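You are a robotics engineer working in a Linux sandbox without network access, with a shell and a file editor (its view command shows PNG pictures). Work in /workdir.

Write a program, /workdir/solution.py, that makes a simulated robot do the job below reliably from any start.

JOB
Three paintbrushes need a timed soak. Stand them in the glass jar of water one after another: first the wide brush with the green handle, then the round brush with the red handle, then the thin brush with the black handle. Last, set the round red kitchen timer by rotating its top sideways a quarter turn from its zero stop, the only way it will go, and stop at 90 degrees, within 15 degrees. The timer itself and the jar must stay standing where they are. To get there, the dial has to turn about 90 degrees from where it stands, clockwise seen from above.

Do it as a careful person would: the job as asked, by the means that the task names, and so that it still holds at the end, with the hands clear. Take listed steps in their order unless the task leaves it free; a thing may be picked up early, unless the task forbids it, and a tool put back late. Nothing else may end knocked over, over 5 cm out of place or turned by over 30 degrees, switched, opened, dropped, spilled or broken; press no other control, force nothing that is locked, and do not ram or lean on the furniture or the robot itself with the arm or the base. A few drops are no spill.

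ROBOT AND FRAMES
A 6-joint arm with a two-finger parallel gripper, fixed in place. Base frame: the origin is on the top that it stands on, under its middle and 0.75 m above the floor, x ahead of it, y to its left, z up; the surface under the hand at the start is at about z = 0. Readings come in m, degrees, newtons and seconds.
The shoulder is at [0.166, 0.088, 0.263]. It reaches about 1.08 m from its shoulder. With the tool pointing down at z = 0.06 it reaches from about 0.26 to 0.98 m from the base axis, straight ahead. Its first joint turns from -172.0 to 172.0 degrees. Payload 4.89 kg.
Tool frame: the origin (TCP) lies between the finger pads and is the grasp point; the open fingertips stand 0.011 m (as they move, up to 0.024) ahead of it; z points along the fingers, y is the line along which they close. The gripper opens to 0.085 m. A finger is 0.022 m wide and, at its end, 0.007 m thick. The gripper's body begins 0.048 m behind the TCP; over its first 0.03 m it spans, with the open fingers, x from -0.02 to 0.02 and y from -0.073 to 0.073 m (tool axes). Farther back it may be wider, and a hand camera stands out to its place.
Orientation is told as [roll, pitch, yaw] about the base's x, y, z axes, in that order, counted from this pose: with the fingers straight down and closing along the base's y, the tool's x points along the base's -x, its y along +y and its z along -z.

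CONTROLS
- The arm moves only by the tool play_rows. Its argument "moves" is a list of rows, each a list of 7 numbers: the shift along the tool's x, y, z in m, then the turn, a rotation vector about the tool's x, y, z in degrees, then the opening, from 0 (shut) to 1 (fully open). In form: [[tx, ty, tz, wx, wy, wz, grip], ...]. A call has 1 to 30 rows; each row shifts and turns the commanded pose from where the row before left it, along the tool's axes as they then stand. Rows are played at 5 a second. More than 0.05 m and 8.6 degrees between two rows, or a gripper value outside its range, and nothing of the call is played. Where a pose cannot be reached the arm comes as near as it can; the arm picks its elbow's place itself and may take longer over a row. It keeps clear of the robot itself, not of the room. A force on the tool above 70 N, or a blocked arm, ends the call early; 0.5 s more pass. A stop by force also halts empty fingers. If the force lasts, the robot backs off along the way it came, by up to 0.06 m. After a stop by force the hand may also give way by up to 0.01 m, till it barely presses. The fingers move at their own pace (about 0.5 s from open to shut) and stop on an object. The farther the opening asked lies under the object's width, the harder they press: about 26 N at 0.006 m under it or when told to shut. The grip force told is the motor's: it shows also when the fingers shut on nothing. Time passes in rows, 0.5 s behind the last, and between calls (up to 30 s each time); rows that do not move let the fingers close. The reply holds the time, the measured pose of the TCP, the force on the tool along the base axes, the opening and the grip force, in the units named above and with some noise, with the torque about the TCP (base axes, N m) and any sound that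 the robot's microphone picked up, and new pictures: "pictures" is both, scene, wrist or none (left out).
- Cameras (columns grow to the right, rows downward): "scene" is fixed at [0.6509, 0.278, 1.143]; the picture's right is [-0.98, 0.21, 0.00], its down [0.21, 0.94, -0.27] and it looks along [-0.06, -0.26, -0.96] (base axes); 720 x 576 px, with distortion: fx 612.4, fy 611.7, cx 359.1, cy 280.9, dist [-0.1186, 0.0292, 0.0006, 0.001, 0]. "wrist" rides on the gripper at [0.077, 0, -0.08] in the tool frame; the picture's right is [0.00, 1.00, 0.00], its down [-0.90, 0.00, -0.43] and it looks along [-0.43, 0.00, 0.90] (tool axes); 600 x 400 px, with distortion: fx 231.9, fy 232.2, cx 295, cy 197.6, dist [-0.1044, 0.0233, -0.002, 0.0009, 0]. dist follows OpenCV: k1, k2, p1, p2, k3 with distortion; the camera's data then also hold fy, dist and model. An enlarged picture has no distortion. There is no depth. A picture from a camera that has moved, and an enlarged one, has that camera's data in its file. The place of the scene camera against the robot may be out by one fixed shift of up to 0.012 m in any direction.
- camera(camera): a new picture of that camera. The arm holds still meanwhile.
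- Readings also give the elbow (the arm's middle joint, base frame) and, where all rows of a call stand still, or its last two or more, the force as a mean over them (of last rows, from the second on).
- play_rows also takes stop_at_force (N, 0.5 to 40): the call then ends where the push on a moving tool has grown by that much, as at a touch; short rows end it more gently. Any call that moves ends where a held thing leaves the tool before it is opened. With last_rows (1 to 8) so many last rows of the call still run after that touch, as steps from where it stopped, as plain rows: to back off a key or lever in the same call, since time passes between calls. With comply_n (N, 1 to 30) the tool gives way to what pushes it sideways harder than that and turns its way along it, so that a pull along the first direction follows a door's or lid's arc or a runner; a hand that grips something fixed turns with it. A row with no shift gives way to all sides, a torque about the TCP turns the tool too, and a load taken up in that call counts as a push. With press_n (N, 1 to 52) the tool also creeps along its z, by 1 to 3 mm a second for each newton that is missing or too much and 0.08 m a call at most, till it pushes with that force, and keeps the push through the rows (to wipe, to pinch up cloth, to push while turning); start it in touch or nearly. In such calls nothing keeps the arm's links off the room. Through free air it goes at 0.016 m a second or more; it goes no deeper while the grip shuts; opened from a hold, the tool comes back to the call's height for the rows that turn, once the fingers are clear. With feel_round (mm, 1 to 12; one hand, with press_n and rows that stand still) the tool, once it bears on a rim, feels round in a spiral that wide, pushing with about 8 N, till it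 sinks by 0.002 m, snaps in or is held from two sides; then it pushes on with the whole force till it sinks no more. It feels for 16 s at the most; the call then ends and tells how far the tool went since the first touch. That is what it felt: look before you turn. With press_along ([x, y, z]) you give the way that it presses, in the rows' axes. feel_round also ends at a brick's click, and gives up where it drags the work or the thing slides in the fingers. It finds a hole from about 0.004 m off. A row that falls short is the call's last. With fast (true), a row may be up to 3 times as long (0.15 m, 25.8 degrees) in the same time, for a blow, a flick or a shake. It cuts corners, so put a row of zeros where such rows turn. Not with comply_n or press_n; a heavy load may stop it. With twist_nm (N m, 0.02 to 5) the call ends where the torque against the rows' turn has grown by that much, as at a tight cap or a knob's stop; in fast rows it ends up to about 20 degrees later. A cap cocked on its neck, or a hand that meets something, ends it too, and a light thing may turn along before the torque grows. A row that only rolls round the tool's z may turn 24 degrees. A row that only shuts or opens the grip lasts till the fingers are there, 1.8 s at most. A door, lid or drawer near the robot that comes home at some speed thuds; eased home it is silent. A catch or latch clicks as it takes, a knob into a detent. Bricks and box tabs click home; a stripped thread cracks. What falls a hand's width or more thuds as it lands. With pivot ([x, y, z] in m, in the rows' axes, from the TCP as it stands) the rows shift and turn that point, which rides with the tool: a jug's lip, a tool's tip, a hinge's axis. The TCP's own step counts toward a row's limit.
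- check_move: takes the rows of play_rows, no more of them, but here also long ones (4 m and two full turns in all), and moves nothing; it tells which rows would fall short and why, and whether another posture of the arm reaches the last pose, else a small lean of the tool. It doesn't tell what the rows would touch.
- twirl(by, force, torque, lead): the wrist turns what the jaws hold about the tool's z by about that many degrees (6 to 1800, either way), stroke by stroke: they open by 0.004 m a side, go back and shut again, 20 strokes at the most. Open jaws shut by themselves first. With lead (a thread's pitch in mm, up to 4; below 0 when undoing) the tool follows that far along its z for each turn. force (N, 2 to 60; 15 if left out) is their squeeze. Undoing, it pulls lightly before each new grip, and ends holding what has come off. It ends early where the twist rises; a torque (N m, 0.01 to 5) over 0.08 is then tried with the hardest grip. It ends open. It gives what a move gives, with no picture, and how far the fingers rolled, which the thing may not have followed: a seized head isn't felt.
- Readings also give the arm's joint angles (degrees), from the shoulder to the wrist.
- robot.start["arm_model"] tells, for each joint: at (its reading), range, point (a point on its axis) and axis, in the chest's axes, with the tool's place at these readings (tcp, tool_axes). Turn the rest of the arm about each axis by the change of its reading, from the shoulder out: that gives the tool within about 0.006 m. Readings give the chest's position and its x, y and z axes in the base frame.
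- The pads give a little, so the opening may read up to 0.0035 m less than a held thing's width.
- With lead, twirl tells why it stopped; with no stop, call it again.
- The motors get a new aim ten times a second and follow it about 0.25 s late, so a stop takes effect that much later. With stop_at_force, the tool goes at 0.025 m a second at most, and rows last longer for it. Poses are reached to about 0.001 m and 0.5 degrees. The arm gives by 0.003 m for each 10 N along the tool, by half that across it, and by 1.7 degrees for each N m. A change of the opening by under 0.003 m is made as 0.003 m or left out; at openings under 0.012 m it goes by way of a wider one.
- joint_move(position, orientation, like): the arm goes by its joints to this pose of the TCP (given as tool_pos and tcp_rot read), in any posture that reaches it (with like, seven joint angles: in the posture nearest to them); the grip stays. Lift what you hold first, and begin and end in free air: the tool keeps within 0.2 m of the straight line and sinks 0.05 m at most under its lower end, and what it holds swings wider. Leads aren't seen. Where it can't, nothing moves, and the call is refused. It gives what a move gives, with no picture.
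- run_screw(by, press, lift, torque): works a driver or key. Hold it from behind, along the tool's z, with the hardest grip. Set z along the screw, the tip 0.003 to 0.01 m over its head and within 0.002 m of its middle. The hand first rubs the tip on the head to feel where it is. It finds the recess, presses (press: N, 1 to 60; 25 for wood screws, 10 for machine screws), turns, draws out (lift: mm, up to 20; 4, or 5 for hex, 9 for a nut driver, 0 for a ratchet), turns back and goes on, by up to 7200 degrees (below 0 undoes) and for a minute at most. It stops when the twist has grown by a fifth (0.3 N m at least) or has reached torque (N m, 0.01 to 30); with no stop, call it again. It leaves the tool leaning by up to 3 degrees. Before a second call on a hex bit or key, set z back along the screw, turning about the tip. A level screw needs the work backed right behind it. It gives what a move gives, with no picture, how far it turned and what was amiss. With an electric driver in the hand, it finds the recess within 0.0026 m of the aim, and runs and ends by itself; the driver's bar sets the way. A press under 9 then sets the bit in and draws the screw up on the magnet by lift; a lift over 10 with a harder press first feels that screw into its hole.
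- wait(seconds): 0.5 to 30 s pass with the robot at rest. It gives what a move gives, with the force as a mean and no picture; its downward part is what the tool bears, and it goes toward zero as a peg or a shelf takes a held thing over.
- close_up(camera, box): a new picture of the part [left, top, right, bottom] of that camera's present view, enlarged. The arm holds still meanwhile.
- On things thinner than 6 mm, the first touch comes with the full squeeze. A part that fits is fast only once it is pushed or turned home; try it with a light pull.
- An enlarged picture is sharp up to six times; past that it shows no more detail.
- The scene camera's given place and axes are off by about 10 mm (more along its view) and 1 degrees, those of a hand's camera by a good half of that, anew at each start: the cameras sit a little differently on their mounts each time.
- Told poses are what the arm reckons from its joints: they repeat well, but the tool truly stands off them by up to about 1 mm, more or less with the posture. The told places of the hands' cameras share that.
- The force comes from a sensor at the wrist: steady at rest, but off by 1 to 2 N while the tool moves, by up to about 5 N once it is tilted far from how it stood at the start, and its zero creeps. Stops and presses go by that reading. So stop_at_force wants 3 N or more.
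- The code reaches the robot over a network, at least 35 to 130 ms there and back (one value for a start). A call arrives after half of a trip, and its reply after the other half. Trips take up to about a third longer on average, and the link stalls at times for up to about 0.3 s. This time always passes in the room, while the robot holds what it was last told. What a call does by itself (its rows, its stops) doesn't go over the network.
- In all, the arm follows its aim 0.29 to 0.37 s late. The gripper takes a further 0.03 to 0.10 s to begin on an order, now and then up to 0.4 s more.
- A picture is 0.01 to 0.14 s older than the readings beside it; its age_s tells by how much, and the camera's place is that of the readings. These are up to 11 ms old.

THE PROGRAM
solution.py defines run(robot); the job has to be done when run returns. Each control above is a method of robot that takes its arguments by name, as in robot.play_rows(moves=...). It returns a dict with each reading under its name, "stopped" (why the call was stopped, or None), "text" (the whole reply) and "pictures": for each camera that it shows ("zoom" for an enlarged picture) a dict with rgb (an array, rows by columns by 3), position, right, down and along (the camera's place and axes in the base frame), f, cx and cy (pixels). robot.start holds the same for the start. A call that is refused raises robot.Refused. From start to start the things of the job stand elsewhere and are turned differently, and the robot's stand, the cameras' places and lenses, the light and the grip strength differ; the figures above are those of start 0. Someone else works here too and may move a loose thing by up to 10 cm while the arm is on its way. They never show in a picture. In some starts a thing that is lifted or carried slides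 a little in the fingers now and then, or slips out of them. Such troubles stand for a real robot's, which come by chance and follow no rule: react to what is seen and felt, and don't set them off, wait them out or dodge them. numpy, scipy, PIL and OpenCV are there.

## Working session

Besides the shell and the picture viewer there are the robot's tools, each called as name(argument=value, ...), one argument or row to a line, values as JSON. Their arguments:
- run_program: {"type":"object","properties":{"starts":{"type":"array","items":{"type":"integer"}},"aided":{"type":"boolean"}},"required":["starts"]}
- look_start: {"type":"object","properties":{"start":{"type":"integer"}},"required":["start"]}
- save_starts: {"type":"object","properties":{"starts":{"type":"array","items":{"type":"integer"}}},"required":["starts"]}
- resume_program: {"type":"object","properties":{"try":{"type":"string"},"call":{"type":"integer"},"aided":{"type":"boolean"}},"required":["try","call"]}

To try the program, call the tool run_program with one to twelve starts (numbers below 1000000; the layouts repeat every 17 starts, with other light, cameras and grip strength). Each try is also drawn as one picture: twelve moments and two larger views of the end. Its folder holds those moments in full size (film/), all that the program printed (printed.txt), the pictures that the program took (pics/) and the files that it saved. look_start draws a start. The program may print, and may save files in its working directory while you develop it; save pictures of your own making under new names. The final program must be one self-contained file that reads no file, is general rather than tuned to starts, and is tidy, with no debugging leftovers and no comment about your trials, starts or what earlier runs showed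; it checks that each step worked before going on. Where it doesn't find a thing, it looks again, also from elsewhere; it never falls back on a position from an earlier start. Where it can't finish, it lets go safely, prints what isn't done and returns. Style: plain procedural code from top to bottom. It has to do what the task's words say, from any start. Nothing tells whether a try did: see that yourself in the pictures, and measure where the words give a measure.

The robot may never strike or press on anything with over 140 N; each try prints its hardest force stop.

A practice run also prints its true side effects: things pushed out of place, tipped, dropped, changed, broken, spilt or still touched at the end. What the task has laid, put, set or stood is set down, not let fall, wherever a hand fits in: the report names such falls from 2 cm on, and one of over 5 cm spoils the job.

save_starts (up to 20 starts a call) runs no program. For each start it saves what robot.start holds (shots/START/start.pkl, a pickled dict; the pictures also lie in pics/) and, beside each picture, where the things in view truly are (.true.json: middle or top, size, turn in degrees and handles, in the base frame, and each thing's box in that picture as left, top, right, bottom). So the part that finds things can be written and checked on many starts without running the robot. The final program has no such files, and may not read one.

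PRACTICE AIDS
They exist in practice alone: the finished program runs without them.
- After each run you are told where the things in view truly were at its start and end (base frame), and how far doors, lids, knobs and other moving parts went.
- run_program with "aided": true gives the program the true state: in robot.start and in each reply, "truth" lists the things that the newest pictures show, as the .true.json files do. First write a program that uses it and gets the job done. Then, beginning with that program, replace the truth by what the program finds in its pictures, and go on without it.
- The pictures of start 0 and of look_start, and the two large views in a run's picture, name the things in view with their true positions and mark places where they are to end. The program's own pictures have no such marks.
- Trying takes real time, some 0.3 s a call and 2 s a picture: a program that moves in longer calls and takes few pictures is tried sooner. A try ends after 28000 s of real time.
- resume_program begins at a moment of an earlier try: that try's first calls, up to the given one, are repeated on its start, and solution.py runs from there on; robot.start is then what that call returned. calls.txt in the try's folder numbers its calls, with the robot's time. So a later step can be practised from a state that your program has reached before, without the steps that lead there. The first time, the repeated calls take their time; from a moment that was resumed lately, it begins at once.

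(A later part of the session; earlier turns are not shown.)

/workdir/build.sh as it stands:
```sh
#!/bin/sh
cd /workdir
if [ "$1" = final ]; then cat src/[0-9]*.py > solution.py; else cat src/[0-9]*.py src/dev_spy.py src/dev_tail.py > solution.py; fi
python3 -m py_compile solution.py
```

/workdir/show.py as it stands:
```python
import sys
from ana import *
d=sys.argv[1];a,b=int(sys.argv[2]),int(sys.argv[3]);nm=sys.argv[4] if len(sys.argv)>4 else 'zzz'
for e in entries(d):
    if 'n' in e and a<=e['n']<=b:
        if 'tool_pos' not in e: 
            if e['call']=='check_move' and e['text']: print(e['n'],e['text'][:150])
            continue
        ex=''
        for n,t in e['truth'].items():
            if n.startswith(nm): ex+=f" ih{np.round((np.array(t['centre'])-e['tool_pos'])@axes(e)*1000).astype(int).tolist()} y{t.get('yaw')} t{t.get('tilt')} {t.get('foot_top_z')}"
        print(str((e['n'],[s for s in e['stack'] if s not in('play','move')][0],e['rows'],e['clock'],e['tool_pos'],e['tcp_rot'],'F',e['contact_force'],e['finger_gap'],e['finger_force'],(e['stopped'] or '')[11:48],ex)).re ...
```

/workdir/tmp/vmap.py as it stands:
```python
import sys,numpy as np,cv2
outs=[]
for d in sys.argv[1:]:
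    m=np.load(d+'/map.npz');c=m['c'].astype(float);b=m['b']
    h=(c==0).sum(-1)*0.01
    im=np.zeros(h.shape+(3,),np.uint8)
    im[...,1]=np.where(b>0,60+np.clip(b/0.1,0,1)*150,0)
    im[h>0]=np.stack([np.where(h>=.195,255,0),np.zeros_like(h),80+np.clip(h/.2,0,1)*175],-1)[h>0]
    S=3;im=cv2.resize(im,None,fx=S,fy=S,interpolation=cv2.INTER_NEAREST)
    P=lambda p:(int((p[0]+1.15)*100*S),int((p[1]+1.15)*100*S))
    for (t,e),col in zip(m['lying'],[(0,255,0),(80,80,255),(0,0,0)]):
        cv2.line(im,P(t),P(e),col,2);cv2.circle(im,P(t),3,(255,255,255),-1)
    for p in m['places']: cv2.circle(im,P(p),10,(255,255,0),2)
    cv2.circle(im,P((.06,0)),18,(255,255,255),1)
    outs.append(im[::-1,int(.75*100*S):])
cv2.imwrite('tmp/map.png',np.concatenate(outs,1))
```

run_program(
  starts=[4013,5279,6106,7345,8221,9472,10558,11803,12964,14127],
)

```text
start 4013: the program ran to its end; ended at 351 s after 206 calls; force stops 0; side effects: none; picture: runs/020_start4013/film.png
truly, at the start (base frame, m): wide brush middle [0.501, -0.506, 0.006], turned 41.0 degrees; rinse jar middle [0.402, -0.265, 0.046], turned -175.0 degrees; round brush middle [0.729, -0.625, 0.004], turned 123.0 degrees; liner brush middle [0.502, -0.666, 0.002], turned 136.0 degrees; dial middle [0.239, -0.372, 0.048], turned to 0.0 degrees (shut 0.0, open 355.0); kitchen timer middle [0.239, -0.372, 0.017], turned 125.0 degrees
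truly, at the end (base frame, m): wide brush middle [0.399, -0.283, 0.082], turned 85.0 degrees; rinse jar middle [0.402, -0.265, 0.046], turned -175.0 degrees; round brush middle [0.411, -0.283, 0.078], turned 77.0 degrees; liner brush middle [0.389, -0.282, 0.078], turned 92.0 degrees; dial middle [0.24, -0.373, 0.048], turned to 89.9 degrees (shut 0.0, open 355.0); kitchen timer middle [0.24, -0.373, 0.017], turned 124.0 degrees; wheel head middle [0.131, -0.463, 0.039], turned to -0.0 degrees (shut 0.0, open 360.0); banding wheel middle [0.131, -0.463, 0.015], turned 135.0 degrees
truly, parts that move: dial turns from 0 (shut) to 355 (open) degrees: 0 at the start, 0 to 91.9 on the way, 89.9 at the end; wheel head turns from 0 (shut) to 360 (open) degrees: -0 at the start, -0 to -0 on the way, -0 at the end; gesso pump slides from 0 (shut) to 13 (open) mm: -0 at the start, -0 to -0 on the way, -0 at the end; dryer drawer slides from 0 (shut) to 205 (open) mm: -0 at the start, -0 to -0 on the way, -0 at the end
Done: three brushes soak and the timer is set.

start 5279: the program ran to its end; ended at 449 s after 232 calls; force stops 0; side effects: none; picture: runs/020_start5279/film.png
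truly, at the start (base frame, m): wide brush middle [0.578, -0.431, 0.006], turned -58.0 degrees; rinse jar middle [0.405, -0.47, 0.046], turned -134.0 degrees; round brush middle [0.423, -0.62, 0.004], turned 58.0 degrees; liner brush middle [0.753, -0.54, 0.002], turned 171.0 degrees; dial middle [0.45, -0.233, 0.048], turned to 0.0 degrees (shut 0.0, open 355.0); kitchen timer middle [0.45, -0.233, 0.017], turned 125.0 degrees; wheel head middle [0.166, -0.428, 0.039], turned to -0.0 degrees (shut 0.0, open 360.0)
truly, at the end (base frame, m): wide brush middle [0.413, -0.453, 0.082], turned -130.0 degrees; rinse jar middle [0.405, -0.47, 0.046], turned -134.0 degrees; round brush middle [0.422, -0.462, 0.078], turned -122.0 degrees; liner brush middle [0.385, -0.475, 0.078], turned 53.0 degrees; dial middle [0.45, -0.233, 0.048], turned to 89.9 degrees (shut 0.0, open 355.0); gesso pump middle [0.301, -0.738, 0.173], slid to -0.0 (shut 0.0, open 0.013); practice canvas board middle [0.297, -0.559, 0.002], turned 139.0 degrees; wheel head middle [0.166, -0.428, 0.039], turned to -0.0 degrees (shut 0.0, open 360.0); kitchen timer middle [0.45, -0.233, 0.017], turned 125.0 degrees; gesso cup middle [0.467, -0.707, 0.021], turned 135.0 degrees; gesso bottle middle [0.293, -0.746, 0.07], turned 135.0 degrees; black-tipped pen middle [0.137, -0.575, 0.005], turned -50.0 degrees; mixing cup middle [0.4, -0.781, 0.021], turned 135.0 degrees; black-tipped pen cap middle [0.101, -0.533, 0.005], turned -51.0 degrees; stirring stick middle [0.157, -0.664, 0.003], turned -42.0 degrees
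truly, parts that move: dial turns from 0 (shut) to 355 (open) degrees: 0 at the start, 0 to 92.2 on the way, 89.9 at the end; wheel head turns from 0 (shut) to 360 (open) degrees: -0 at the start, -0 to -0 on the way, -0 at the end; gesso pump slides from 0 (shut) to 13 (open) mm: -0 at the start, -0 to -0 on the way, -0 at the end; mixer cup slides from 0 (shut) to 4 (open) mm: -0 at the start, -0 to -0 on the way, -0 at the end; mixer power button slides from 0 (shut) to 2 (open) mm: -0 at the start, -0 to -0 on the way, -0 at the end; dryer dial turns from 0 (shut) to 180 (open) degrees: 0 at the start, 0 to 0 on the way, 0 at the end; dryer drawer slides from 0 (shut) to 205 (open) mm: -0 at the start, -0 to -0 on the way, -0 at the end
Done: three brushes soak and the timer is set.

start 6106: the program ran to its end; ended at 420 s after 234 calls; force stops 0; side effects: none; picture: runs/020_start6106/film.png
truly, at the start (base frame, m): wide brush middle [0.311, -0.219, 0.006], turned -46.0 degrees; rinse jar middle [0.222, -0.296, 0.046], turned 135.0 degrees; round brush middle [0.656, -0.736, 0.004], turned 136.0 degrees; liner brush middle [0.415, -0.4, 0.002], turned -139.0 degrees; dial middle [0.45, -0.255, 0.048], turned to 0.0 degrees (shut 0.0, open 355.0); wheel head middle [0.131, -0.392, 0.039], turned to -0.0 degrees (shut 0.0, open 360.0); gesso pump middle [0.266, -0.703, 0.173], slid to -0.0 (shut 0.0, open 0.013); black-tipped pen middle [0.102, -0.539, 0.005], turned -50.0 degrees; black-tipped pen cap middle [0.065, -0.498, 0.005], turned -51.0 degrees; practice canvas board middle [0.262, -0.523, 0.002], turned 139.0 degrees; sponge middle [-0.028, -0.481, 0.016]; stirring stick middle [0.121, -0.628, 0.003], turned -42.0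 degrees; white paint pot lid middle [0.032, -0.633, 0.029], turned 135.0 degrees; gesso bottle middle [0.258, -0.711, 0.07], turned 135.0 degrees; yellow paint pot lid middle [-0.035, -0.594, 0.029], turned 135.0 degrees; white paint pot middle [0.032, -0.633, 0.016], turned 135.0 degrees
truly, at the end (base frame, m): wide brush middle [0.221, -0.314, 0.082], turned 73.0 degrees; rinse jar middle [0.222, -0.296, 0.046], turned 135.0 degrees; round brush middle [0.208, -0.31, 0.078], turned 82.0 degrees; liner brush middle [0.228, -0.318, 0.081], turned 71.0 degrees; dial middle [0.452, -0.255, 0.048], turned to 90.1 degrees (shut 0.0, open 355.0); wheel head middle [0.131, -0.392, 0.039], turned to -0.0 degrees (shut 0.0, open 360.0); half-done ring painting middle [0.018, -0.216, 0.002], turned 129.0 degrees; kitchen timer middle [0.452, -0.255, 0.017], turned 131.0 degrees; practice canvas board middle [0.262, -0.523, 0.002], turned 139.0 degrees; black-tipped pen cap middle [0.065, -0.498, 0.005], turned -51.0 degrees; black-tipped pen middle [0.102, -0.539, 0.005], turned -50.0 degrees; sponge middle [-0.028, -0.481, 0.016]; gesso pump middle [0.266, -0.703, 0.173], slid to -0.0 (shut 0.0, open 0.013); stirring stick middle [0.121, -0.628, 0.003], turned -42.0 degrees; spoilt index card middle [-0.109, -0.174, 0.001], its own corners [[-0.088, -0.103, 0.0], [-0.181, -0.189, 0.0], [-0.129, -0.245, 0.0], [-0.037, -0.158, 0.001]], 100% lying open
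truly, parts that move: dial turns from 0 (shut) to 355 (open) degrees: 0 at the start, 0 to 91.7 on the way, 90.1 at the end; wheel head turns from 0 (shut) to 360 (open) degrees: -0 at the start, -0 to -0 on the way, -0 at the end; gesso pump slides from 0 (shut) to 13 (open) mm: -0 at the start, -0 to -0 on the way, -0 at the end; dryer drawer slides from 0 (shut) to 205 (open) mm: -0 at the start, -0 to -0 on the way, -0 at the end; mixer cup slides from 0 (shut) to 4 (open) mm: -0 at the start, -0 to -0 on the way, -0 at the end; dryer dial turns from 0 (shut) to 180 (open) degrees: 0 at the start, 0 to 0 on the way, 0 at the end
Done: three brushes soak and the timer is set.

start 7345: the program ran to its end; ended at 413 s after 227 calls; force stops 0; side effects: none; picture: runs/020_start7345/film.png
truly, at the start (base frame, m): wide brush middle [0.501, -0.506, 0.006], turned 41.0 degrees; rinse jar middle [0.402, -0.265, 0.046], turned -175.0 degrees; round brush middle [0.729, -0.625, 0.004], turned 123.0 degrees; liner brush middle [0.502, -0.666, 0.002], turned 136.0 degrees; dial middle [0.239, -0.372, 0.048], turned to 0.0 degrees (shut 0.0, open 355.0); kitchen timer middle [0.239, -0.372, 0.017], turned 125.0 degrees
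truly, at the end (base frame, m): wide brush middle [0.399, -0.284, 0.082], turned 88.0 degrees; rinse jar middle [0.402, -0.265, 0.046], turned -175.0 degrees; round brush middle [0.413, -0.283, 0.079], turned 77.0 degrees; liner brush middle [0.391, -0.282, 0.077], turned 93.0 degrees; dial middle [0.24, -0.372, 0.048], turned to 89.2 degrees (shut 0.0, open 355.0); kitchen timer middle [0.24, -0.372, 0.017], turned 124.0 degrees; wheel head middle [0.131, -0.463, 0.039], turned to -0.0 degrees (shut 0.0, open 360.0); banding wheel middle [0.131, -0.463, 0.015], turned 135.0 degrees
truly, parts that move: dial turns from 0 (shut) to 355 (open) degrees: 0 at the start, 0 to 91.3 on the way, 89.2 at the end; wheel head turns from 0 (shut) to 360 (open) degrees: -0 at the start, -0 to -0 on the way, -0 at the end; gesso pump slides from 0 (shut) to 13 (open) mm: -0 at the start, -0 to -0 on the way, -0 at the end; mixer power button slides from 0 (shut) to 2 (open) mm: -0 at the start, -0 to -0 on the way, -0 at the end; dryer drawer slides from 0 (shut) to 205 (open) mm: -0 at the start, -0 to -0 on the way, -0 at the end
Done: three brushes soak and the timer is set.

start 8221: the program ran to its end; ended at 356 s after 198 calls; force stops 0; side effects: none; picture: runs/020_start8221/film.png
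truly, at the start (base frame, m): wide brush middle [0.749, -0.603, 0.006], turned 163.0 degrees; rinse jar middle [0.366, -0.246, 0.046], turned 102.0 degrees; round brush middle [0.59, -0.445, 0.004], turned 46.0 degrees; liner brush middle [0.5, -0.346, 0.002], turned 165.0 degrees; dial middle [0.256, -0.311, 0.048], turned to 0.0 degrees (shut 0.0, open 355.0); kitchen timer middle [0.256, -0.311, 0.017], turned 117.0 degrees; wheel head middle [0.131, -0.392, 0.039], turned to -0.0 degrees (shut 0.0, open 360.0); practice canvas board middle [0.262, -0.523, 0.002], turned 139.0 degrees
truly, at the end (base frame, m): wide brush middle [0.37, -0.264, 0.082], turned 107.0 degrees; rinse jar middle [0.366, -0.246, 0.046], turned 102.0 degrees; round brush middle [0.381, -0.259, 0.078], turned 102.0 degrees; liner brush middle [0.358, -0.268, 0.079], turned 118.0 degrees; dial middle [0.256, -0.312, 0.048], turned to 89.9 degrees (shut 0.0, open 355.0); kitchen timer middle [0.256, -0.312, 0.017], turned 117.0 degrees; wheel head middle [0.131, -0.392, 0.039], turned to -0.0 degrees (shut 0.0, open 360.0); practice canvas board middle [0.262, -0.523, 0.002], turned 139.0 degrees; half-done ring painting middle [0.018, -0.216, 0.002], turned 129.0 degrees
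truly, parts that move: dial turns from 0 (shut) to 355 (open) degrees: 0 at the start, 0 to 91.8 on the way, 89.9 at the end; wheel head turns from 0 (shut) to 360 (open) degrees: -0 at the start, -0 to -0 on the way, -0 at the end; gesso pump slides from 0 (shut) to 13 (open) mm: -0 at the start, -0 to -0 on the way, -0 at the end; dryer drawer slides from 0 (shut) to 205 (open) mm: -0 at the start, -0 to -0 on the way, -0 at the end
Done: three brushes soak and the timer is set.

start 9472: the program ran to its end; ended at 391 s after 215 calls; force stops 0; side effects: none; picture: runs/020_start9472/film.png
truly, at the start (base frame, m): wide brush middle [0.311, -0.219, 0.006], turned -46.0 degrees; rinse jar middle [0.222, -0.296, 0.046], turned 135.0 degrees; round brush middle [0.656, -0.736, 0.004], turned 136.0 degrees; liner brush middle [0.415, -0.4, 0.002], turned -139.0 degrees; dial middle [0.45, -0.255, 0.048], turned to 0.0 degrees (shut 0.0, open 355.0); kitchen timer middle [0.45, -0.255, 0.017], turned 132.0 degrees
truly, at the end (base frame, m): wide brush middle [0.204, -0.299, 0.082], turned 19.0 degrees; rinse jar middle [0.222, -0.296, 0.046], turned 135.0 degrees; round brush middle [0.209, -0.31, 0.079], turned 11.0 degrees; liner brush middle [0.195, -0.294, 0.087], turned 31.0 degrees; dial middle [0.451, -0.256, 0.048], turned to 90.5 degrees (shut 0.0, open 355.0); wheel head middle [0.131, -0.392, 0.039], turned to -0.0 degrees (shut 0.0, open 360.0); half-done ring painting middle [0.018, -0.216, 0.002], turned 129.0 degrees; kitchen timer middle [0.451, -0.256, 0.017], turned 132.0 degrees; practice canvas board middle [0.262, -0.523, 0.002], turned 139.0 degrees; black-tipped pen cap middle [0.065, -0.498, 0.005],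 turned -51.0 degrees; black-tipped pen middle [0.102, -0.539, 0.005], turned -50.0 degrees; sponge middle [-0.028, -0.481, 0.016]; gesso pump middle [0.266, -0.703, 0.173], slid to -0.0 (shut 0.0, open 0.013); spoilt index card middle [-0.109, -0.174, 0.001], its own corners [[-0.088, -0.103, 0.0], [-0.181, -0.189, 0.0], [-0.129, -0.245, 0.0], [-0.037, -0.158, 0.001]], 100% lying open; stirring stick middle [0.121, -0.628, 0.003], turned -42.0 degrees
truly, parts that move: dial turns from 0 (shut) to 355 (open) degrees: 0 at the start, 0 to 92.2 on the way, 90.5 at the end; wheel head turns from 0 (shut) to 360 (open) degrees: -0 at the start, -0 to -0 on the way, -0 at the end; gesso pump slides from 0 (shut) to 13 (open) mm: -0 at the start, -0 to -0 on the way, -0 at the end; dryer drawer slides from 0 (shut) to 205 (open) mm: -0 at the start, -0 to -0 on the way, -0 at the end; mixer cup slides from 0 (shut) to 4 (open) mm: -0 at the start, -0 to -0 on the way, -0 at the end
Done: three brushes soak and the timer is set.

start 10558: the program ran to its end; ended at 378 s after 212 calls; force stops 0; side effects: none; picture: runs/020_start10558/film.png
truly, at the start (base frame, m): wide brush middle [0.501, -0.506, 0.006], turned 41.0 degrees; rinse jar middle [0.402, -0.265, 0.046], turned -175.0 degrees; round brush middle [0.729, -0.625, 0.004], turned 123.0 degrees; liner brush middle [0.502, -0.666, 0.002], turned 136.0 degrees; dial middle [0.239, -0.372, 0.048], turned to 0.0 degrees (shut 0.0, open 355.0); kitchen timer middle [0.239, -0.372, 0.017], turned 125.0 degrees
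truly, at the end (base frame, m): wide brush middle [0.4, -0.283, 0.082], turned 84.0 degrees; rinse jar middle [0.402, -0.265, 0.046], turned -175.0 degrees; round brush middle [0.412, -0.284, 0.08], turned 73.0 degrees; liner brush middle [0.39, -0.289, 0.086], turned 97.0 degrees; dial middle [0.242, -0.372, 0.048], turned to 86.7 degrees (shut 0.0, open 355.0); kitchen timer middle [0.242, -0.372, 0.017], turned 121.0 degrees; wheel head middle [0.131, -0.463, 0.039], turned to -0.0 degrees (shut 0.0, open 360.0); banding wheel middle [0.131, -0.463, 0.015], turned 135.0 degrees
truly, parts that move: dial turns from 0 (shut) to 355 (open) degrees: 0 at the start, 0 to 88.8 on the way, 86.7 at the end; wheel head turns from 0 (shut) to 360 (open) degrees: -0 at the start, -0 to -0 on the way, -0 at the end; gesso pump slides from 0 (shut) to 13 (open) mm: -0 at the start, -0 to -0 on the way, -0 at the end; dryer drawer slides from 0 (shut) to 205 (open) mm: -0 at the start, -0 to -0 on the way, -0 at the end; mixer power button slides from 0 (shut) to 2 (open) mm: -0 at the start, -0 to -0 on the way, -0 at the end; mixer cup slides from 0 (shut) to 4 (open) mm: -0 at the start, -0 to -0 on the way, -0 at the end
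Done: three brushes soak and the timer is set.

start 11803: the program ran to its end; ended at 90 s after 55 calls; force stops 0; side effects: none; picture: runs/020_start11803/film.png
truly, at the start (base frame, m): wide brush middle [0.607, 0.095, 0.006], turned 10.0 degrees; rinse jar middle [0.506, -0.055, 0.046], turned 139.0 degrees; round brush middle [1.033, 0.026, 0.004], turned -168.0 degrees; liner brush middle [0.611, -0.03, 0.002], turned -95.0 degrees; dial middle [0.182, -0.06, 0.048], turned to 0.0 degrees (shut 0.0, open 355.0)
truly, at the end (base frame, m): wide brush middle [0.607, 0.095, 0.006], turned 10.0 degrees; rinse jar middle [0.506, -0.055, 0.046], turned 139.0 degrees; round brush middle [1.033, 0.026, 0.004], turned -168.0 degrees; liner brush middle [0.611, -0.03, 0.002], turned -95.0 degrees; dial middle [0.182, -0.06, 0.048], turned to 0.0 degrees (shut 0.0, open 355.0); kitchen timer middle [0.182, -0.06, 0.017], turned -26.0 degrees; half-done ring painting middle [0.215, -0.19, 0.002], turned 174.0 degrees; spoilt index card middle [0.096, -0.25, 0.001], its own corners [[0.06, -0.185, 0.0], [0.056, -0.312, 0.0], [0.132, -0.315, 0.0], [0.136, -0.188, 0.001]], 100% lying open
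truly, parts that move: dial turns from 0 (shut) to 355 (open) degrees: 0 at the start, 0 to 0 on the way, 0 at the end; wheel head turns from 0 (shut) to 360 (open) degrees: -0 at the start, -0 to -0 on the way, -0 at the end; gesso pump slides from 0 (shut) to 13 (open) mm: -0 at the start, -0 to -0 on the way, -0 at the end
Stopped: the wide green brush is out of reach.
Not done: the wide green brush is not in the jar; the round red brush is not in the jar; the thin black brush is not in the jar; the timer is not set.

start 12964: the program ran to its end; ended at 349 s after 195 calls; force stops 0; side effects: none; picture: runs/020_start12964/film.png
truly, at the start (base frame, m): wide brush middle [0.749, -0.603, 0.006], turned 163.0 degrees; rinse jar middle [0.366, -0.246, 0.046], turned 102.0 degrees; round brush middle [0.59, -0.445, 0.004], turned 46.0 degrees; liner brush middle [0.5, -0.346, 0.002], turned 165.0 degrees; dial middle [0.256, -0.311, 0.048], turned to 0.0 degrees (shut 0.0, open 355.0); gesso pump middle [0.266, -0.703, 0.173], slid to -0.0 (shut 0.0, open 0.013); practice canvas board middle [0.262, -0.523, 0.002], turned 139.0 degrees; gesso bottle middle [0.258, -0.711, 0.07], turned 135.0 degrees; kitchen timer middle [0.256, -0.311, 0.017], turned 117.0 degrees; wheel head middle [0.131, -0.392, 0.039], turned to -0.0 degrees (shut 0.0, open 360.0); gesso cup middle [0.431, -0.672, 0.021], turned 135.0 degrees; black-tipped pen middle [0.102, -0.539, 0.005], turned -50.0 degrees; mixing cup middle [0.364, -0.746, 0.021], turned 135.0 degrees; stirring stick middle [0.121, -0.628, 0.003], turned -42.0 degrees; blue paint pot lid middle [0.134, -0.742, 0.029], turned 135.0 degrees
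truly, at the end (base frame, m): wide brush middle [0.369, -0.264, 0.082], turned 104.0 degrees; rinse jar middle [0.366, -0.246, 0.046], turned 102.0 degrees; round brush middle [0.379, -0.259, 0.078], turned 106.0 degrees; liner brush middle [0.362, -0.227, 0.077], turned -110.0 degrees; dial middle [0.257, -0.311, 0.048], turned to 90.5 degrees (shut 0.0, open 355.0); kitchen timer middle [0.257, -0.311, 0.017], turned 117.0 degrees; wheel head middle [0.131, -0.392, 0.039], turned to -0.0 degrees (shut 0.0, open 360.0); practice canvas board middle [0.262, -0.523, 0.002], turned 139.0 degrees; half-done ring painting middle [0.018, -0.216, 0.002], turned 129.0 degrees
truly, parts that move: dial turns from 0 (shut) to 355 (open) degrees: 0 at the start, 0 to 92.4 on the way, 90.5 at the end; gesso pump slides from 0 (shut) to 13 (open) mm: -0 at the start, -0 to -0 on the way, -0 at the end; wheel head turns from 0 (shut) to 360 (open) degrees: -0 at the start, -0 to -0 on the way, -0 at the end; dryer drawer slides from 0 (shut) to 205 (open) mm: -0 at the start, -0 to -0 on the way, -0 at the end; mixer power button slides from 0 (shut) to 2 (open) mm: -0 at the start, -0 to -0 on the way, -0 at the end
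Done: three brushes soak and the timer is set.

start 14127: the program ran to its end; ended at 359 s after 200 calls; force stops 0; side effects: none; picture: runs/020_start14127/film.png
truly, at the start (base frame, m): wide brush middle [0.644, 0.054, 0.006], turned -138.0 degrees; rinse jar middle [0.487, 0.074, 0.046], turned -53.0 degrees; round brush middle [0.982, 0.06, 0.004], turned 161.0 degrees; liner brush middle [0.562, -0.095, 0.002], turned -139.0 degrees; dial middle [0.29, -0.001, 0.048], turned to 0.0 degrees (shut 0.0, open 355.0); kitchen timer middle [0.29, -0.001, 0.017], turned -160.0 degrees
truly, at the end (base frame, m): wide brush middle [0.497, 0.089, 0.082], turned -129.0 degrees; rinse jar middle [0.487, 0.074, 0.046], turned -53.0 degrees; round brush middle [0.504, 0.081, 0.078], turned -124.0 degrees; liner brush middle [0.489, 0.096, 0.078], turned -137.0 degrees; dial middle [0.29, -0.001, 0.048], turned to 90.1 degrees (shut 0.0, open 355.0); kitchen timer middle [0.29, -0.001, 0.017], turned -160.0 degrees; wheel head middle [0.42, -0.235, 0.039], turned to -0.0 degrees (shut 0.0, open 360.0); practice canvas board middle [0.605, -0.235, 0.002], turned -176.0 degrees
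truly, parts that move: dial turns from 0 (shut) to 355 (open) degrees: 0 at the start, 0 to 92.7 on the way, 90.1 at the end; wheel head turns from 0 (shut) to 360 (open) degrees: -0 at the start, -0 to -0 on the way, -0 at the end; gesso pump slides from 0 (shut) to 13 (open) mm: -0 at the start, -0 to -0 on the way, -0 at the end; dryer drawer slides from 0 (shut) to 205 (open) mm: -0 at the start, -0 to -0 on the way, -0 at the end; mixer power button slides from 0 (shut) to 2 (open) mm: -0 at the start, -0 to -0 on the way, -0 at the end
Done: three brushes soak and the timer is set.
```

```bash
cd /workdir; tail -22 runs/020_start11803/calls.txt | cut -c1-200; ./build.sh
```

```text
34 58.9 s camera
35 59.2 s check_move
36 64.1 s play_rows
37 64.2 s check_move
38 64.4 s camera
39 65.7 s play_rows
40 65.8 s camera
41 66.2 s check_move
42 72.9 s play_rows
43 75.8 s play_rows
44 75.9 s check_move
45 76.0 s camera
46 77.3 s play_rows
47 77.4 s camera
48 77.7 s check_move
49 83.5 s play_rows
50 83.6 s check_move
51 83.7 s camera
52 85.2 s play_rows
53 85.3 s camera
54 87.3 s play_rows
55 89.4 s play_rows
```

run_program(
  starts=[11803],
  aided=true,
)

```text
start 11803: the program ran to its end; ended at 110 s after 58 calls; force stops 0; side effects: none; picture: runs/021_start11803/film.png
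truly, at the start (base frame, m): wide brush middle [0.607, 0.095, 0.006], turned 10.0 degrees; rinse jar middle [0.506, -0.055, 0.046], turned 139.0 degrees; round brush middle [1.033, 0.026, 0.004], turned -168.0 degrees; liner brush middle [0.611, -0.03, 0.002], turned -95.0 degrees; dial middle [0.182, -0.06, 0.048], turned to 0.0 degrees (shut 0.0, open 355.0)
truly, at the end (base frame, m): wide brush middle [0.607, 0.095, 0.006], turned 10.0 degrees; rinse jar middle [0.506, -0.055, 0.046], turned 139.0 degrees; round brush middle [1.033, 0.026, 0.004], turned -168.0 degrees; liner brush middle [0.611, -0.03, 0.002], turned -95.0 degrees; dial middle [0.182, -0.06, 0.048], turned to 0.0 degrees (shut 0.0, open 355.0); kitchen timer middle [0.182, -0.06, 0.017], turned -26.0 degrees; half-done ring painting middle [0.215, -0.19, 0.002], turned 174.0 degrees; spoilt index card middle [0.096, -0.25, 0.001], its own corners [[0.06, -0.185, 0.0], [0.056, -0.312, 0.0], [0.132, -0.315, 0.0], [0.136, -0.188, 0.001]], 100% lying open
truly, parts that move: dial turns from 0 (shut) to 355 (open) degrees: 0 at the start, 0 to 0 on the way, 0 at the end; wheel head turns from 0 (shut) to 360 (open) degrees: -0 at the start, -0 to -0 on the way, -0 at the end; gesso pump slides from 0 (shut) to 13 (open) mm: -0 at the start, -0 to -0 on the way, -0 at the end
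Stopped: the wide green brush is out of reach.
Not done: the wide green brush is not in the jar; the round red brush is not in the jar; the thin black brush is not in the jar; the timer is not set.
```

```bash
cd /workdir && python3 ana.py '-+side|search \(.\w+., .scene., True|ranked_en' runs/021_* | cut -c1-1500; python3 show.py runs/021_start11803 36 70 | cut -c1-200; python3 tmp/vmap.py runs/021_start11803
```

```text
021_start11803 rej 0 cal [-5,-1,5],[2,6,0],1
(37,follow,30,77.4,[0.8655,0.0207,0.3657],[-21.2,-6.8,72.5],F,[-0.4,-0.5,0.1],0.0852,0.1,,)
(38,follow,11,80.3,[0.9626,0.0173,0.3571],[-16.2,25.6,146.3],F,[-0.4,-1.1,0.4],0.0852,0.0,,)
(41,stereo_pair,3,81.9,[0.9367,-0.0353,0.3422],[-16.3,25.6,146.1],F,[0.0,-0.6,0.4],0.0852,0.1,,)
(44,follow,30,89.2,[0.697,0.0704,0.3752],[4.5,-6.1,-30.7],F,[0.5,0.0,-0.1],0.0852,0.1,,)
(45,follow,11,92.1,[0.618,0.1049,0.387],[-0.2,-0.2,-89.9],F,[0.6,-0.1,-0.7],0.0852,0.1,,)
(48,stereo_pair,3,93.7,[0.6779,0.1051,0.3864],[-0.2,-0.2,-89.9],F,[0.2,-0.1,0.0],0.0852,0.0,,)
(51,follow,30,100.8,[0.2588,-0.1443,0.4443],[-0.2,0.5,146.0],F,[0.7,-0.3,0.1],0.0852,0.0,,)
(52,follow,11,103.7,[0.1914,-0.1038,0.3827],[-0.2,0.2,104.8],F,[0.3,0.3,0.3],0.0852,0.0,,)
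(55,stereo_pair,3,105.5,[0.1341,-0.1194,0.3829],[-0.2,0.3,104.8],F,[0.4,-0.1,-0.1],0.0852,0.2,,)
(57,set_gap,3,107.6,[0.1341,-0.1194,0.3828],[-0.2,0.2,104.8],F,[0.4,0.1,-0.2],0.0559,0.1,,)
(58,shift,2,109.7,[0.1341,-0.1194,0.3829],[-0.2,0.2,104.8],F,[0.5,0.1,0.0],0.0559,0.0,,)
```

```bash
cd /workdir && cat build.sh && wc -l src/* && cat src/00_head* src/10_arm* src/20_move*
```

```text
#!/bin/sh
cd /workdir
if [ "$1" = final ]; then cat src/[0-9]*.py > solution.py; else cat src/[0-9]*.py src/dev_spy.py src/dev_tail.py > solution.py; fi
python3 -m py_compile solution.py
  100 src/00_head.py
   94 src/10_arm.py
  120 src/20_move.py
  314 src/30_see.py
  198 src/35_look.py
  298 src/40_brush.py
  102 src/50_timer.py
   50 src/60_run.py
   68 src/dev_aided.py
   25 src/dev_spy.py
   44 src/dev_tail.py
 1413 total
"""Stand three paintbrushes, bristles down, in the jar of water; then wind the timer a quarter turn.

The things are found by fitting their shapes to pictures. A brush is pinched at a slant near the end of its handle,
swung upright and lowered to the jar's bottom; one that lies wrong for that grip is first laid down the other way.
The timer's top is twisted with two fingertips pressed on it, and its scale is then read against its pointer.
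"""
import itertools

import cv2
import numpy as np
from scipy import ndimage
from scipy.spatial.transform import Rotation

# Lengths are in metres, angles in degrees. A pose is (position, 3 x 3 matrix of the tool's axes).
UP = np.array([0.0, 0.0, 1.0])
TOOL_DOWN = np.diag([-1.0, 1.0, -1.0])

# The robot.
SHOULDER = np.array([0.06, 0.0, 0.263])
UPPER_ARM, FOREARM, SIDE_STEP, WRIST_LINK, HAND_LINK = 0.425, 0.392, 0.134, 0.1, 0.242
JOINT_LOW = np.array([-170.0, -95, 2, -66, 10, -175])
JOINT_HIGH = np.array([170.0, 112, 164, 273, 170, 175])
PLATE_MIDDLE, PLATE_HALF = np.array([0.018, -0.037, 0.05]), np.array([0.138, 0.168, 0.05])
MAST = np.array([-0.07, -0.16])
REACH = 1.15
CAMERA_AXES = ("right", "down", "along")
FULL_GAP = 0.085
FINGER_END = 0.024      # how far the nearly shut fingertips stand ahead of the TCP
FINGER_HALF = 0.011
PINCH = 0.021           # where along the tool's z a brush lies between the pads

# The things of the job.
ORDER = ("green", "red", "black")
TITLE = {"green": "wide green brush", "red": "round red brush", "black": "thin black brush",
         "jar": "jar", "timer": "timer"}
BRUSH_LENGTH = {"green": 0.185, "red": 0.175, "black": 0.175}
BRUSH_RADIUS = {"green": 0.006, "red": 0.0045, "black": 0.0025}
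FERRULE_END = 0.041     # from the tip of the bristles to where the handle begins
TAPER = 0.006           # the rounded end of a handle, which hardly shows
JAR_HEIGHT, JAR_RADIUS, JAR_RIM, JAR_BORE, JAR_FLOOR = 0.092, 0.038, 0.0345, 0.0305, 0.006
TIMER_HEIGHT, TIMER_RADIUS, BAND_TOP, BAND_FOOT = 0.062, 0.031, 0.047, 0.0335
SEEN_AT = {"jar": 0.091, "timer": 0.049}    # height of the outline by which each is found

# The map of the table.
MAP_STEP = 0.01
MAP_LEVELS = 36
FLAT = 0.025            # what stands lower than this is no obstacle
UNSEEN_HEIGHT = 0.2     # a part of the table that no picture shows is taken to bear something this tall


class Trouble(Exception):
    """A step that could not be done."""


# ---------------------------------------------------------------- geometry

def dot(a, b):
    return (a * b).sum(-1)


def norm(v):
    return np.linalg.norm(v, axis=-1)


def unit(v):
    return v / (norm(v)[..., None] + 1e-12)


def heading(angle):
    """Level unit vector at this azimuth."""
    a = np.radians(angle)
    return np.stack([np.cos(a), np.sin(a), np.zeros_like(a)], -1)


def azimuth(v):
    return np.degrees(np.arctan2(v[..., 1], v[..., 0]))


def turn(axis, angle):
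    return Rotation.from_rotvec(np.radians(np.asarray(angle, float))[..., None] * axis).as_matrix()


def frame(x, z):
    x, z = np.broadcast_arrays(x, z)
    return np.stack([x, np.cross(z, x), z], -1)


def at_height(point, z):
    return np.array([point[0], point[1], z])


def segment_distance(points, a, b):
    t = np.clip(dot(points - a, b - a) / dot(b - a, b - a), 0, 1)
    return norm(points - a - t[..., None] * (b - a))


def cylinder_distance(points, middle, radius, height):
    out = norm(points[..., :2] - middle[:2]) - radius
    over = points[..., 2] - height
    return np.hypot(np.maximum(out, 0), np.maximum(over, 0)) + np.minimum(np.maximum(out, over), 0)


# ---------------------------------------------------------------- model of the arm

def joints_for(p, axes):
    """Joint angles for tool poses (elbow up, wrist not flipped) and their least margin to a limit."""
    z = axes[..., 2]
    wrist = p - HAND_LINK * z - SHOULDER
    reach = norm(wrist[..., :2])
    q1 = azimuth(wrist) - np.degrees(np.arcsin(np.minimum(SIDE_STEP / reach, 1)))
    ahead, left = heading(q1), heading(q1 + 90)
    link = unit(np.cross(z, left))
    x, h = dot(wrist - WRIST_LINK * link, ahead), (wrist - WRIST_LINK * link)[..., 2]
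    q3 = np.arccos(np.clip((x * x + h * h - UPPER_ARM ** 2 - FOREARM ** 2) / (2 * UPPER_ARM * FOREARM), -1, 1))
    q2 = np.arctan2(x, h) - np.arctan2(FOREARM * np.sin(q3), UPPER_ARM + FOREARM * np.cos(q3))
    q4 = (q2 + q3 + np.arctan2(link[..., 2], dot(link, ahead)) + 1.33) % (2 * np.pi) - 1.33
    q5 = np.arccos(np.clip(dot(z, left), -1, 1))
    q6 = np.arctan2(dot(axes[..., 0], np.cross(link, z)), -dot(axes[..., 0], link))
    q = np.stack([q1, *np.degrees([q2, q3, q4, q5, q6])], -1)
    margin = np.minimum(q - JOINT_LOW, JOINT_HIGH - q).min(-1)
    return q, np.where(reach > SIDE_STEP + 0.02, margin, -1.0)


def joint_way(job, p, axes):
    """The largest turn of a joint between the present pose and each of these."""
    return np.abs(joints_for(p, axes)[0] - joints_for(job["p"], job["axes"])[0]).max(-1)


def arm_points(q):
    """Elbow, first wrist joint, the arm's sideways axis, the wrist link's direction and the tool pose."""
    _, q2, q3, q4, q5, q6 = np.radians(np.moveaxis(q, -1, 0))[..., None]
    ahead, left = heading(q[..., 0]), heading(q[..., 0] + 90)
    elbow = SHOULDER + UPPER_ARM * (np.sin(q2) * ahead + np.cos(q2) * UP)
    wrist = elbow + FOREARM * (np.sin(q2 + q3) * ahead + np.cos(q2 + q3) * UP)
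    link = np.cos(q2 + q3 - q4) * ahead - np.sin(q2 + q3 - q4) * UP
    z = np.sin(q5) * np.cross(left, link) + np.cos(q5) * left
    x = np.sin(q6) * np.cross(link, z) - np.cos(q6) * link
    return elbow, wrist, left, link, wrist + SIDE_STEP * left + WRIST_LINK * link + HAND_LINK * z, frame(x, z)


def body_balls(q, gap):
    """Balls that cover the arm: their middles and radii. The first six are the fingers, the last five the forearm."""
    elbow, wrist, left, link, p, axes = arm_points(q)
    y = gap / 2 + 0.004
    hand = np.array([(0, s * side, z, r) for side, z, r in
                     [(y, 0.008, 0.011), (y + 0.005, -0.01, 0.015), (0.7 * y + 0.022, -0.033, 0.019),
                      (0.044 + gap / 12, -0.062, 0.024)] for s in (-1, 1)]
                    + [(0, 0, -0.07, 0.028), (0.08, 0, -0.092, 0.031), (0.05, 0, -0.115, 0.025)]
                    + [(0, 0, z, 0.043) for z in (-0.11, -0.15, -0.195, -0.24, -0.27)])
    bend = wrist + SIDE_STEP * left
    arm = [bend + k * link for k in (0.05, 0, -0.03)] + [wrist + k * left for k in (0.065, -0.02)]
    arm += [wrist + k * (elbow - wrist) for k in (0, 0.17, 0.35, 0.55, 0.8)]
    middles = np.concatenate([p[..., None, :] + hand[:, :3] @ np.swapaxes(axes, -1, -2), np.stack(arm, -2)], -2)
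    return middles, np.concatenate([hand[:, 3], np.full(len(arm), 0.047)])


def room_to(job, points, skip=()):
    """Distance from points to the robot's stand and to the things that stand on the table."""
    past = np.abs(points - PLATE_MIDDLE) - PLATE_HALF
    gaps = [norm(np.maximum(past, 0)), cylinder_distance(points, MAST, 0.03, 2.0),
            cylinder_distance(points, SHOULDER, 0.065, 0.34)]
    for name, radius, height in (("jar", JAR_RADIUS, JAR_HEIGHT), ("timer", TIMER_RADIUS, TIMER_HEIGHT)):
        if name in job["places"] and name not in skip:
            gaps.append(cylinder_distance(points, job["places"][name], radius, height))
    for colour, (tip, end) in job["standing"].items():
        if colour not in skip:
            gaps.append(segment_distance(points, tip, end) - BRUSH_RADIUS[colour])
    return np.min(gaps, 0)


def map_cells(points):
    """Row, column and level of the map's cells in which points lie."""
    cells = ((points + (REACH, REACH, 0)) / MAP_STEP).round().astype(int)
    last = round(2 * REACH / MAP_STEP)
    return cells[..., 1].clip(0, last), cells[..., 0].clip(0, last), cells[..., 2].clip(0, MAP_LEVELS - 1)


def pose_cost(job, p, axes, gap, skip=(), held=None):
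    """What speaks against tool poses: infinite if out of reach or in contact, else growing as it gets tight."""
    q, margin = joints_for(p, axes)
    middles, radii = body_balls(q, gap)
    elbow, _, left, *_ = arm_points(q)
    room = (room_to(job, middles, skip) - radii).min(-1)
    room = np.minimum(room, (middles[..., 2] - radii)[..., 6:].min(-1) - 0.005)
    side = (SIDE_STEP * left)[..., None, :]
    upper_arm = segment_distance(middles[..., :-7, :], SHOULDER + side, elbow[..., None, :] + side)
    forearm = segment_distance(middles[..., :11, :], middles[..., -5:-4, :], elbow[..., None, :])
    room = np.minimum(room, np.minimum((upper_arm - radii[:-7]).min(-1) - 0.055, (forearm - radii[:11]).min(-1) - 0.04))
    clutter = 10 * (np.maximum(1 - (job["to clutter"][map_cells(middles)] - radii) / 0.04, 0) ** 2).sum(-1)
    if held is not None:
        points = p[..., None, :] + np.linspace(*held, 8) @ np.swapaxes(axes, -1, -2)
        room = np.minimum(room, np.minimum(room_to(job, points, skip), points[..., 2] - 0.01).min(-1) - 0.006)
    cost = clutter + 3 * np.maximum(1 - room / 0.03, 0) ** 2 + 2 * np.maximum(1 - margin / 20, 0) ** 2
    return np.where((margin > 3) & (room > 0), cost, np.inf)


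# ---------------------------------------------------------------- moving

def note(job, reply):
    """Keep the newest readings."""
    job["reply"] = reply
    job["p"] = np.array(reply["tool_pos"])
    job["axes"] = Rotation.from_euler("xyz", reply["tcp_rot"], degrees=True).as_matrix() @ TOOL_DOWN
    return reply


def rows_through(start, poses, gap, step=0.04, angle=8.0):
    """Rows that lead from the start pose through the poses, each within the step and the angle."""
    rows = []
    p, axes = start
    for next_p, next_axes in poses:
        spin = Rotation.from_matrix(axes.T @ next_axes).as_rotvec(degrees=True)
        count = max(int(np.ceil(max(norm(next_p - p) / step, norm(spin) / angle))), 1)
        for _ in range(count):
            rows.append([float(v) for v in (*(axes.T @ (next_p - p) / count), *(spin / count), gap / FULL_GAP)])
            axes = axes @ Rotation.from_rotvec(spin / count, degrees=True).as_matrix()
        p = next_p
    return rows


def still_rows(job, count):
    return [[0.0] * 6 + [job["gap"] / FULL_GAP]] * count


def play(job, rows, **options):
    """Play rows; True if none of the calls was cut short."""
    for first in range(0, len(rows), 30):
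        if note(job, job["robot"].play_rows(moves=rows[first:first + 30], **options))["stopped"]:
            return False
    return True


def move(job, poses, step=0.04, **options):
    """Go through the poses and come to rest; True if the last one was reached."""
    rows = rows_through((job["p"], job["axes"]), poses, job["gap"], step)
    return play(job, rows + still_rows(job, 1), **options) and norm(job["p"] - poses[-1][0]) < 0.005


def shift(job, way, step=0.02, **options):
    """Move the hand without turning it."""
    return move(job, [(job["p"] + way, job["axes"])], step, **options)


def set_gap(job, gap):
    job["gap"] = gap
    play(job, still_rows(job, 3))


def in_reach(job, poses):
    """Ask the robot whether it can go through the poses from where it is."""
    if len(poses) > 30:
        poses = [poses[i] for i in np.linspace(0, len(poses) - 1, 30).round().astype(int)]
    rows = rows_through((job["p"], job["axes"]), poses, job["gap"], np.inf, np.inf)
    try:
        return job["robot"].check_move(moves=rows)["text"].startswith("every row is in reach")
    except job["robot"].Refused:
        return False


def routes(job, goal):
    """Ways through free air to a pose, best first. The wrist turns joint by joint, so that it never winds up."""
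    start_q, goal_q = joints_for(job["p"], job["axes"])[0], joints_for(*goal)[0]
    s = np.linspace(0, 1, 41)[:, None]
    found = []
    for straight, height, wait in itertools.product((True, False), (0, 0.16, 0.24, 0.32, 0.4), (0, 0.25)):
        along = np.clip((s - wait) / (1 - 2 * wait), 0, 1) if straight else s
        *_, p, axes = arm_points(start_q + along * (goal_q - start_q))
        level = np.clip((s - wait / 2) / (1 - wait), 0, 1)
        if straight:
            p = job["p"] + level * (goal[0] - job["p"])
        ramp = np.clip(np.minimum(s, 1 - s) / 0.2, 0, 1)
        p = p + UP * ramp * np.maximum(height - p[:, 2:], 0)
        cost = pose_cost(job, p, axes, job["gap"], held=job["held"])[2:-1]
        smooth = np.abs(np.diff(joints_for(p, axes)[0], axis=0)).max() < 25
        if smooth and np.isfinite(cost).all():
            length = norm(np.diff(p, axis=0)).sum()
            found.append((cost.max() + 2 * cost.mean() + length + (not straight), list(zip(p, axes))))
    return [thin_out(path) for _, path in sorted(found, key=lambda f: f[0])]


def thin_out(path):
    """Drop the poses of a path that lie less than about a row apart."""
    kept = [path[0]]
    for pose, following in zip(path[1:-1], path[2:]):
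        angle = np.degrees(Rotation.from_matrix(kept[-1][1].T @ following[1]).magnitude())
        if norm(following[0] - kept[-1][0]) > 0.036 or angle > 7.5:
            kept.append(pose)
    return kept[1:] + [path[-1]]


def follow(job, path):
    """Go along a path through free air; True on arrival. Where the arm meets something, it goes back."""
    path = [(job["p"], job["axes"]), *path]
    if move(job, path[1:]):
        return True
    if norm(np.array(job["reply"]["contact_force"])) > 15 or "force" in (job["reply"]["stopped"] or ""):
        passed = np.argmin([norm(p - job["p"]) for p, _ in path])
        move(job, path[max(passed - 1, 0)::-1])
        job["bumps"] += 1
        if job["bumps"] > 2:
            raise Trouble("the arm keeps meeting something")
    return False


def travel(job, goal, then=(), detour=True):
    """Go through free air to a pose from which the poses in `then` can be reached; True on arrival."""
    for path in routes(job, goal)[:3]:
        if in_reach(job, path + list(then)):
            return follow(job, path)
    if not detour:
        return False
    middle = at_height(SHOULDER, 0.33) + 0.5 * heading(azimuth(job["p"] + goal[0] - 2 * SHOULDER))
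    upright = frame(-heading(azimuth(middle - SHOULDER)), -UP)
    return travel(job, (middle, upright), detour=False) and travel(job, goal, then, detour=False)
```

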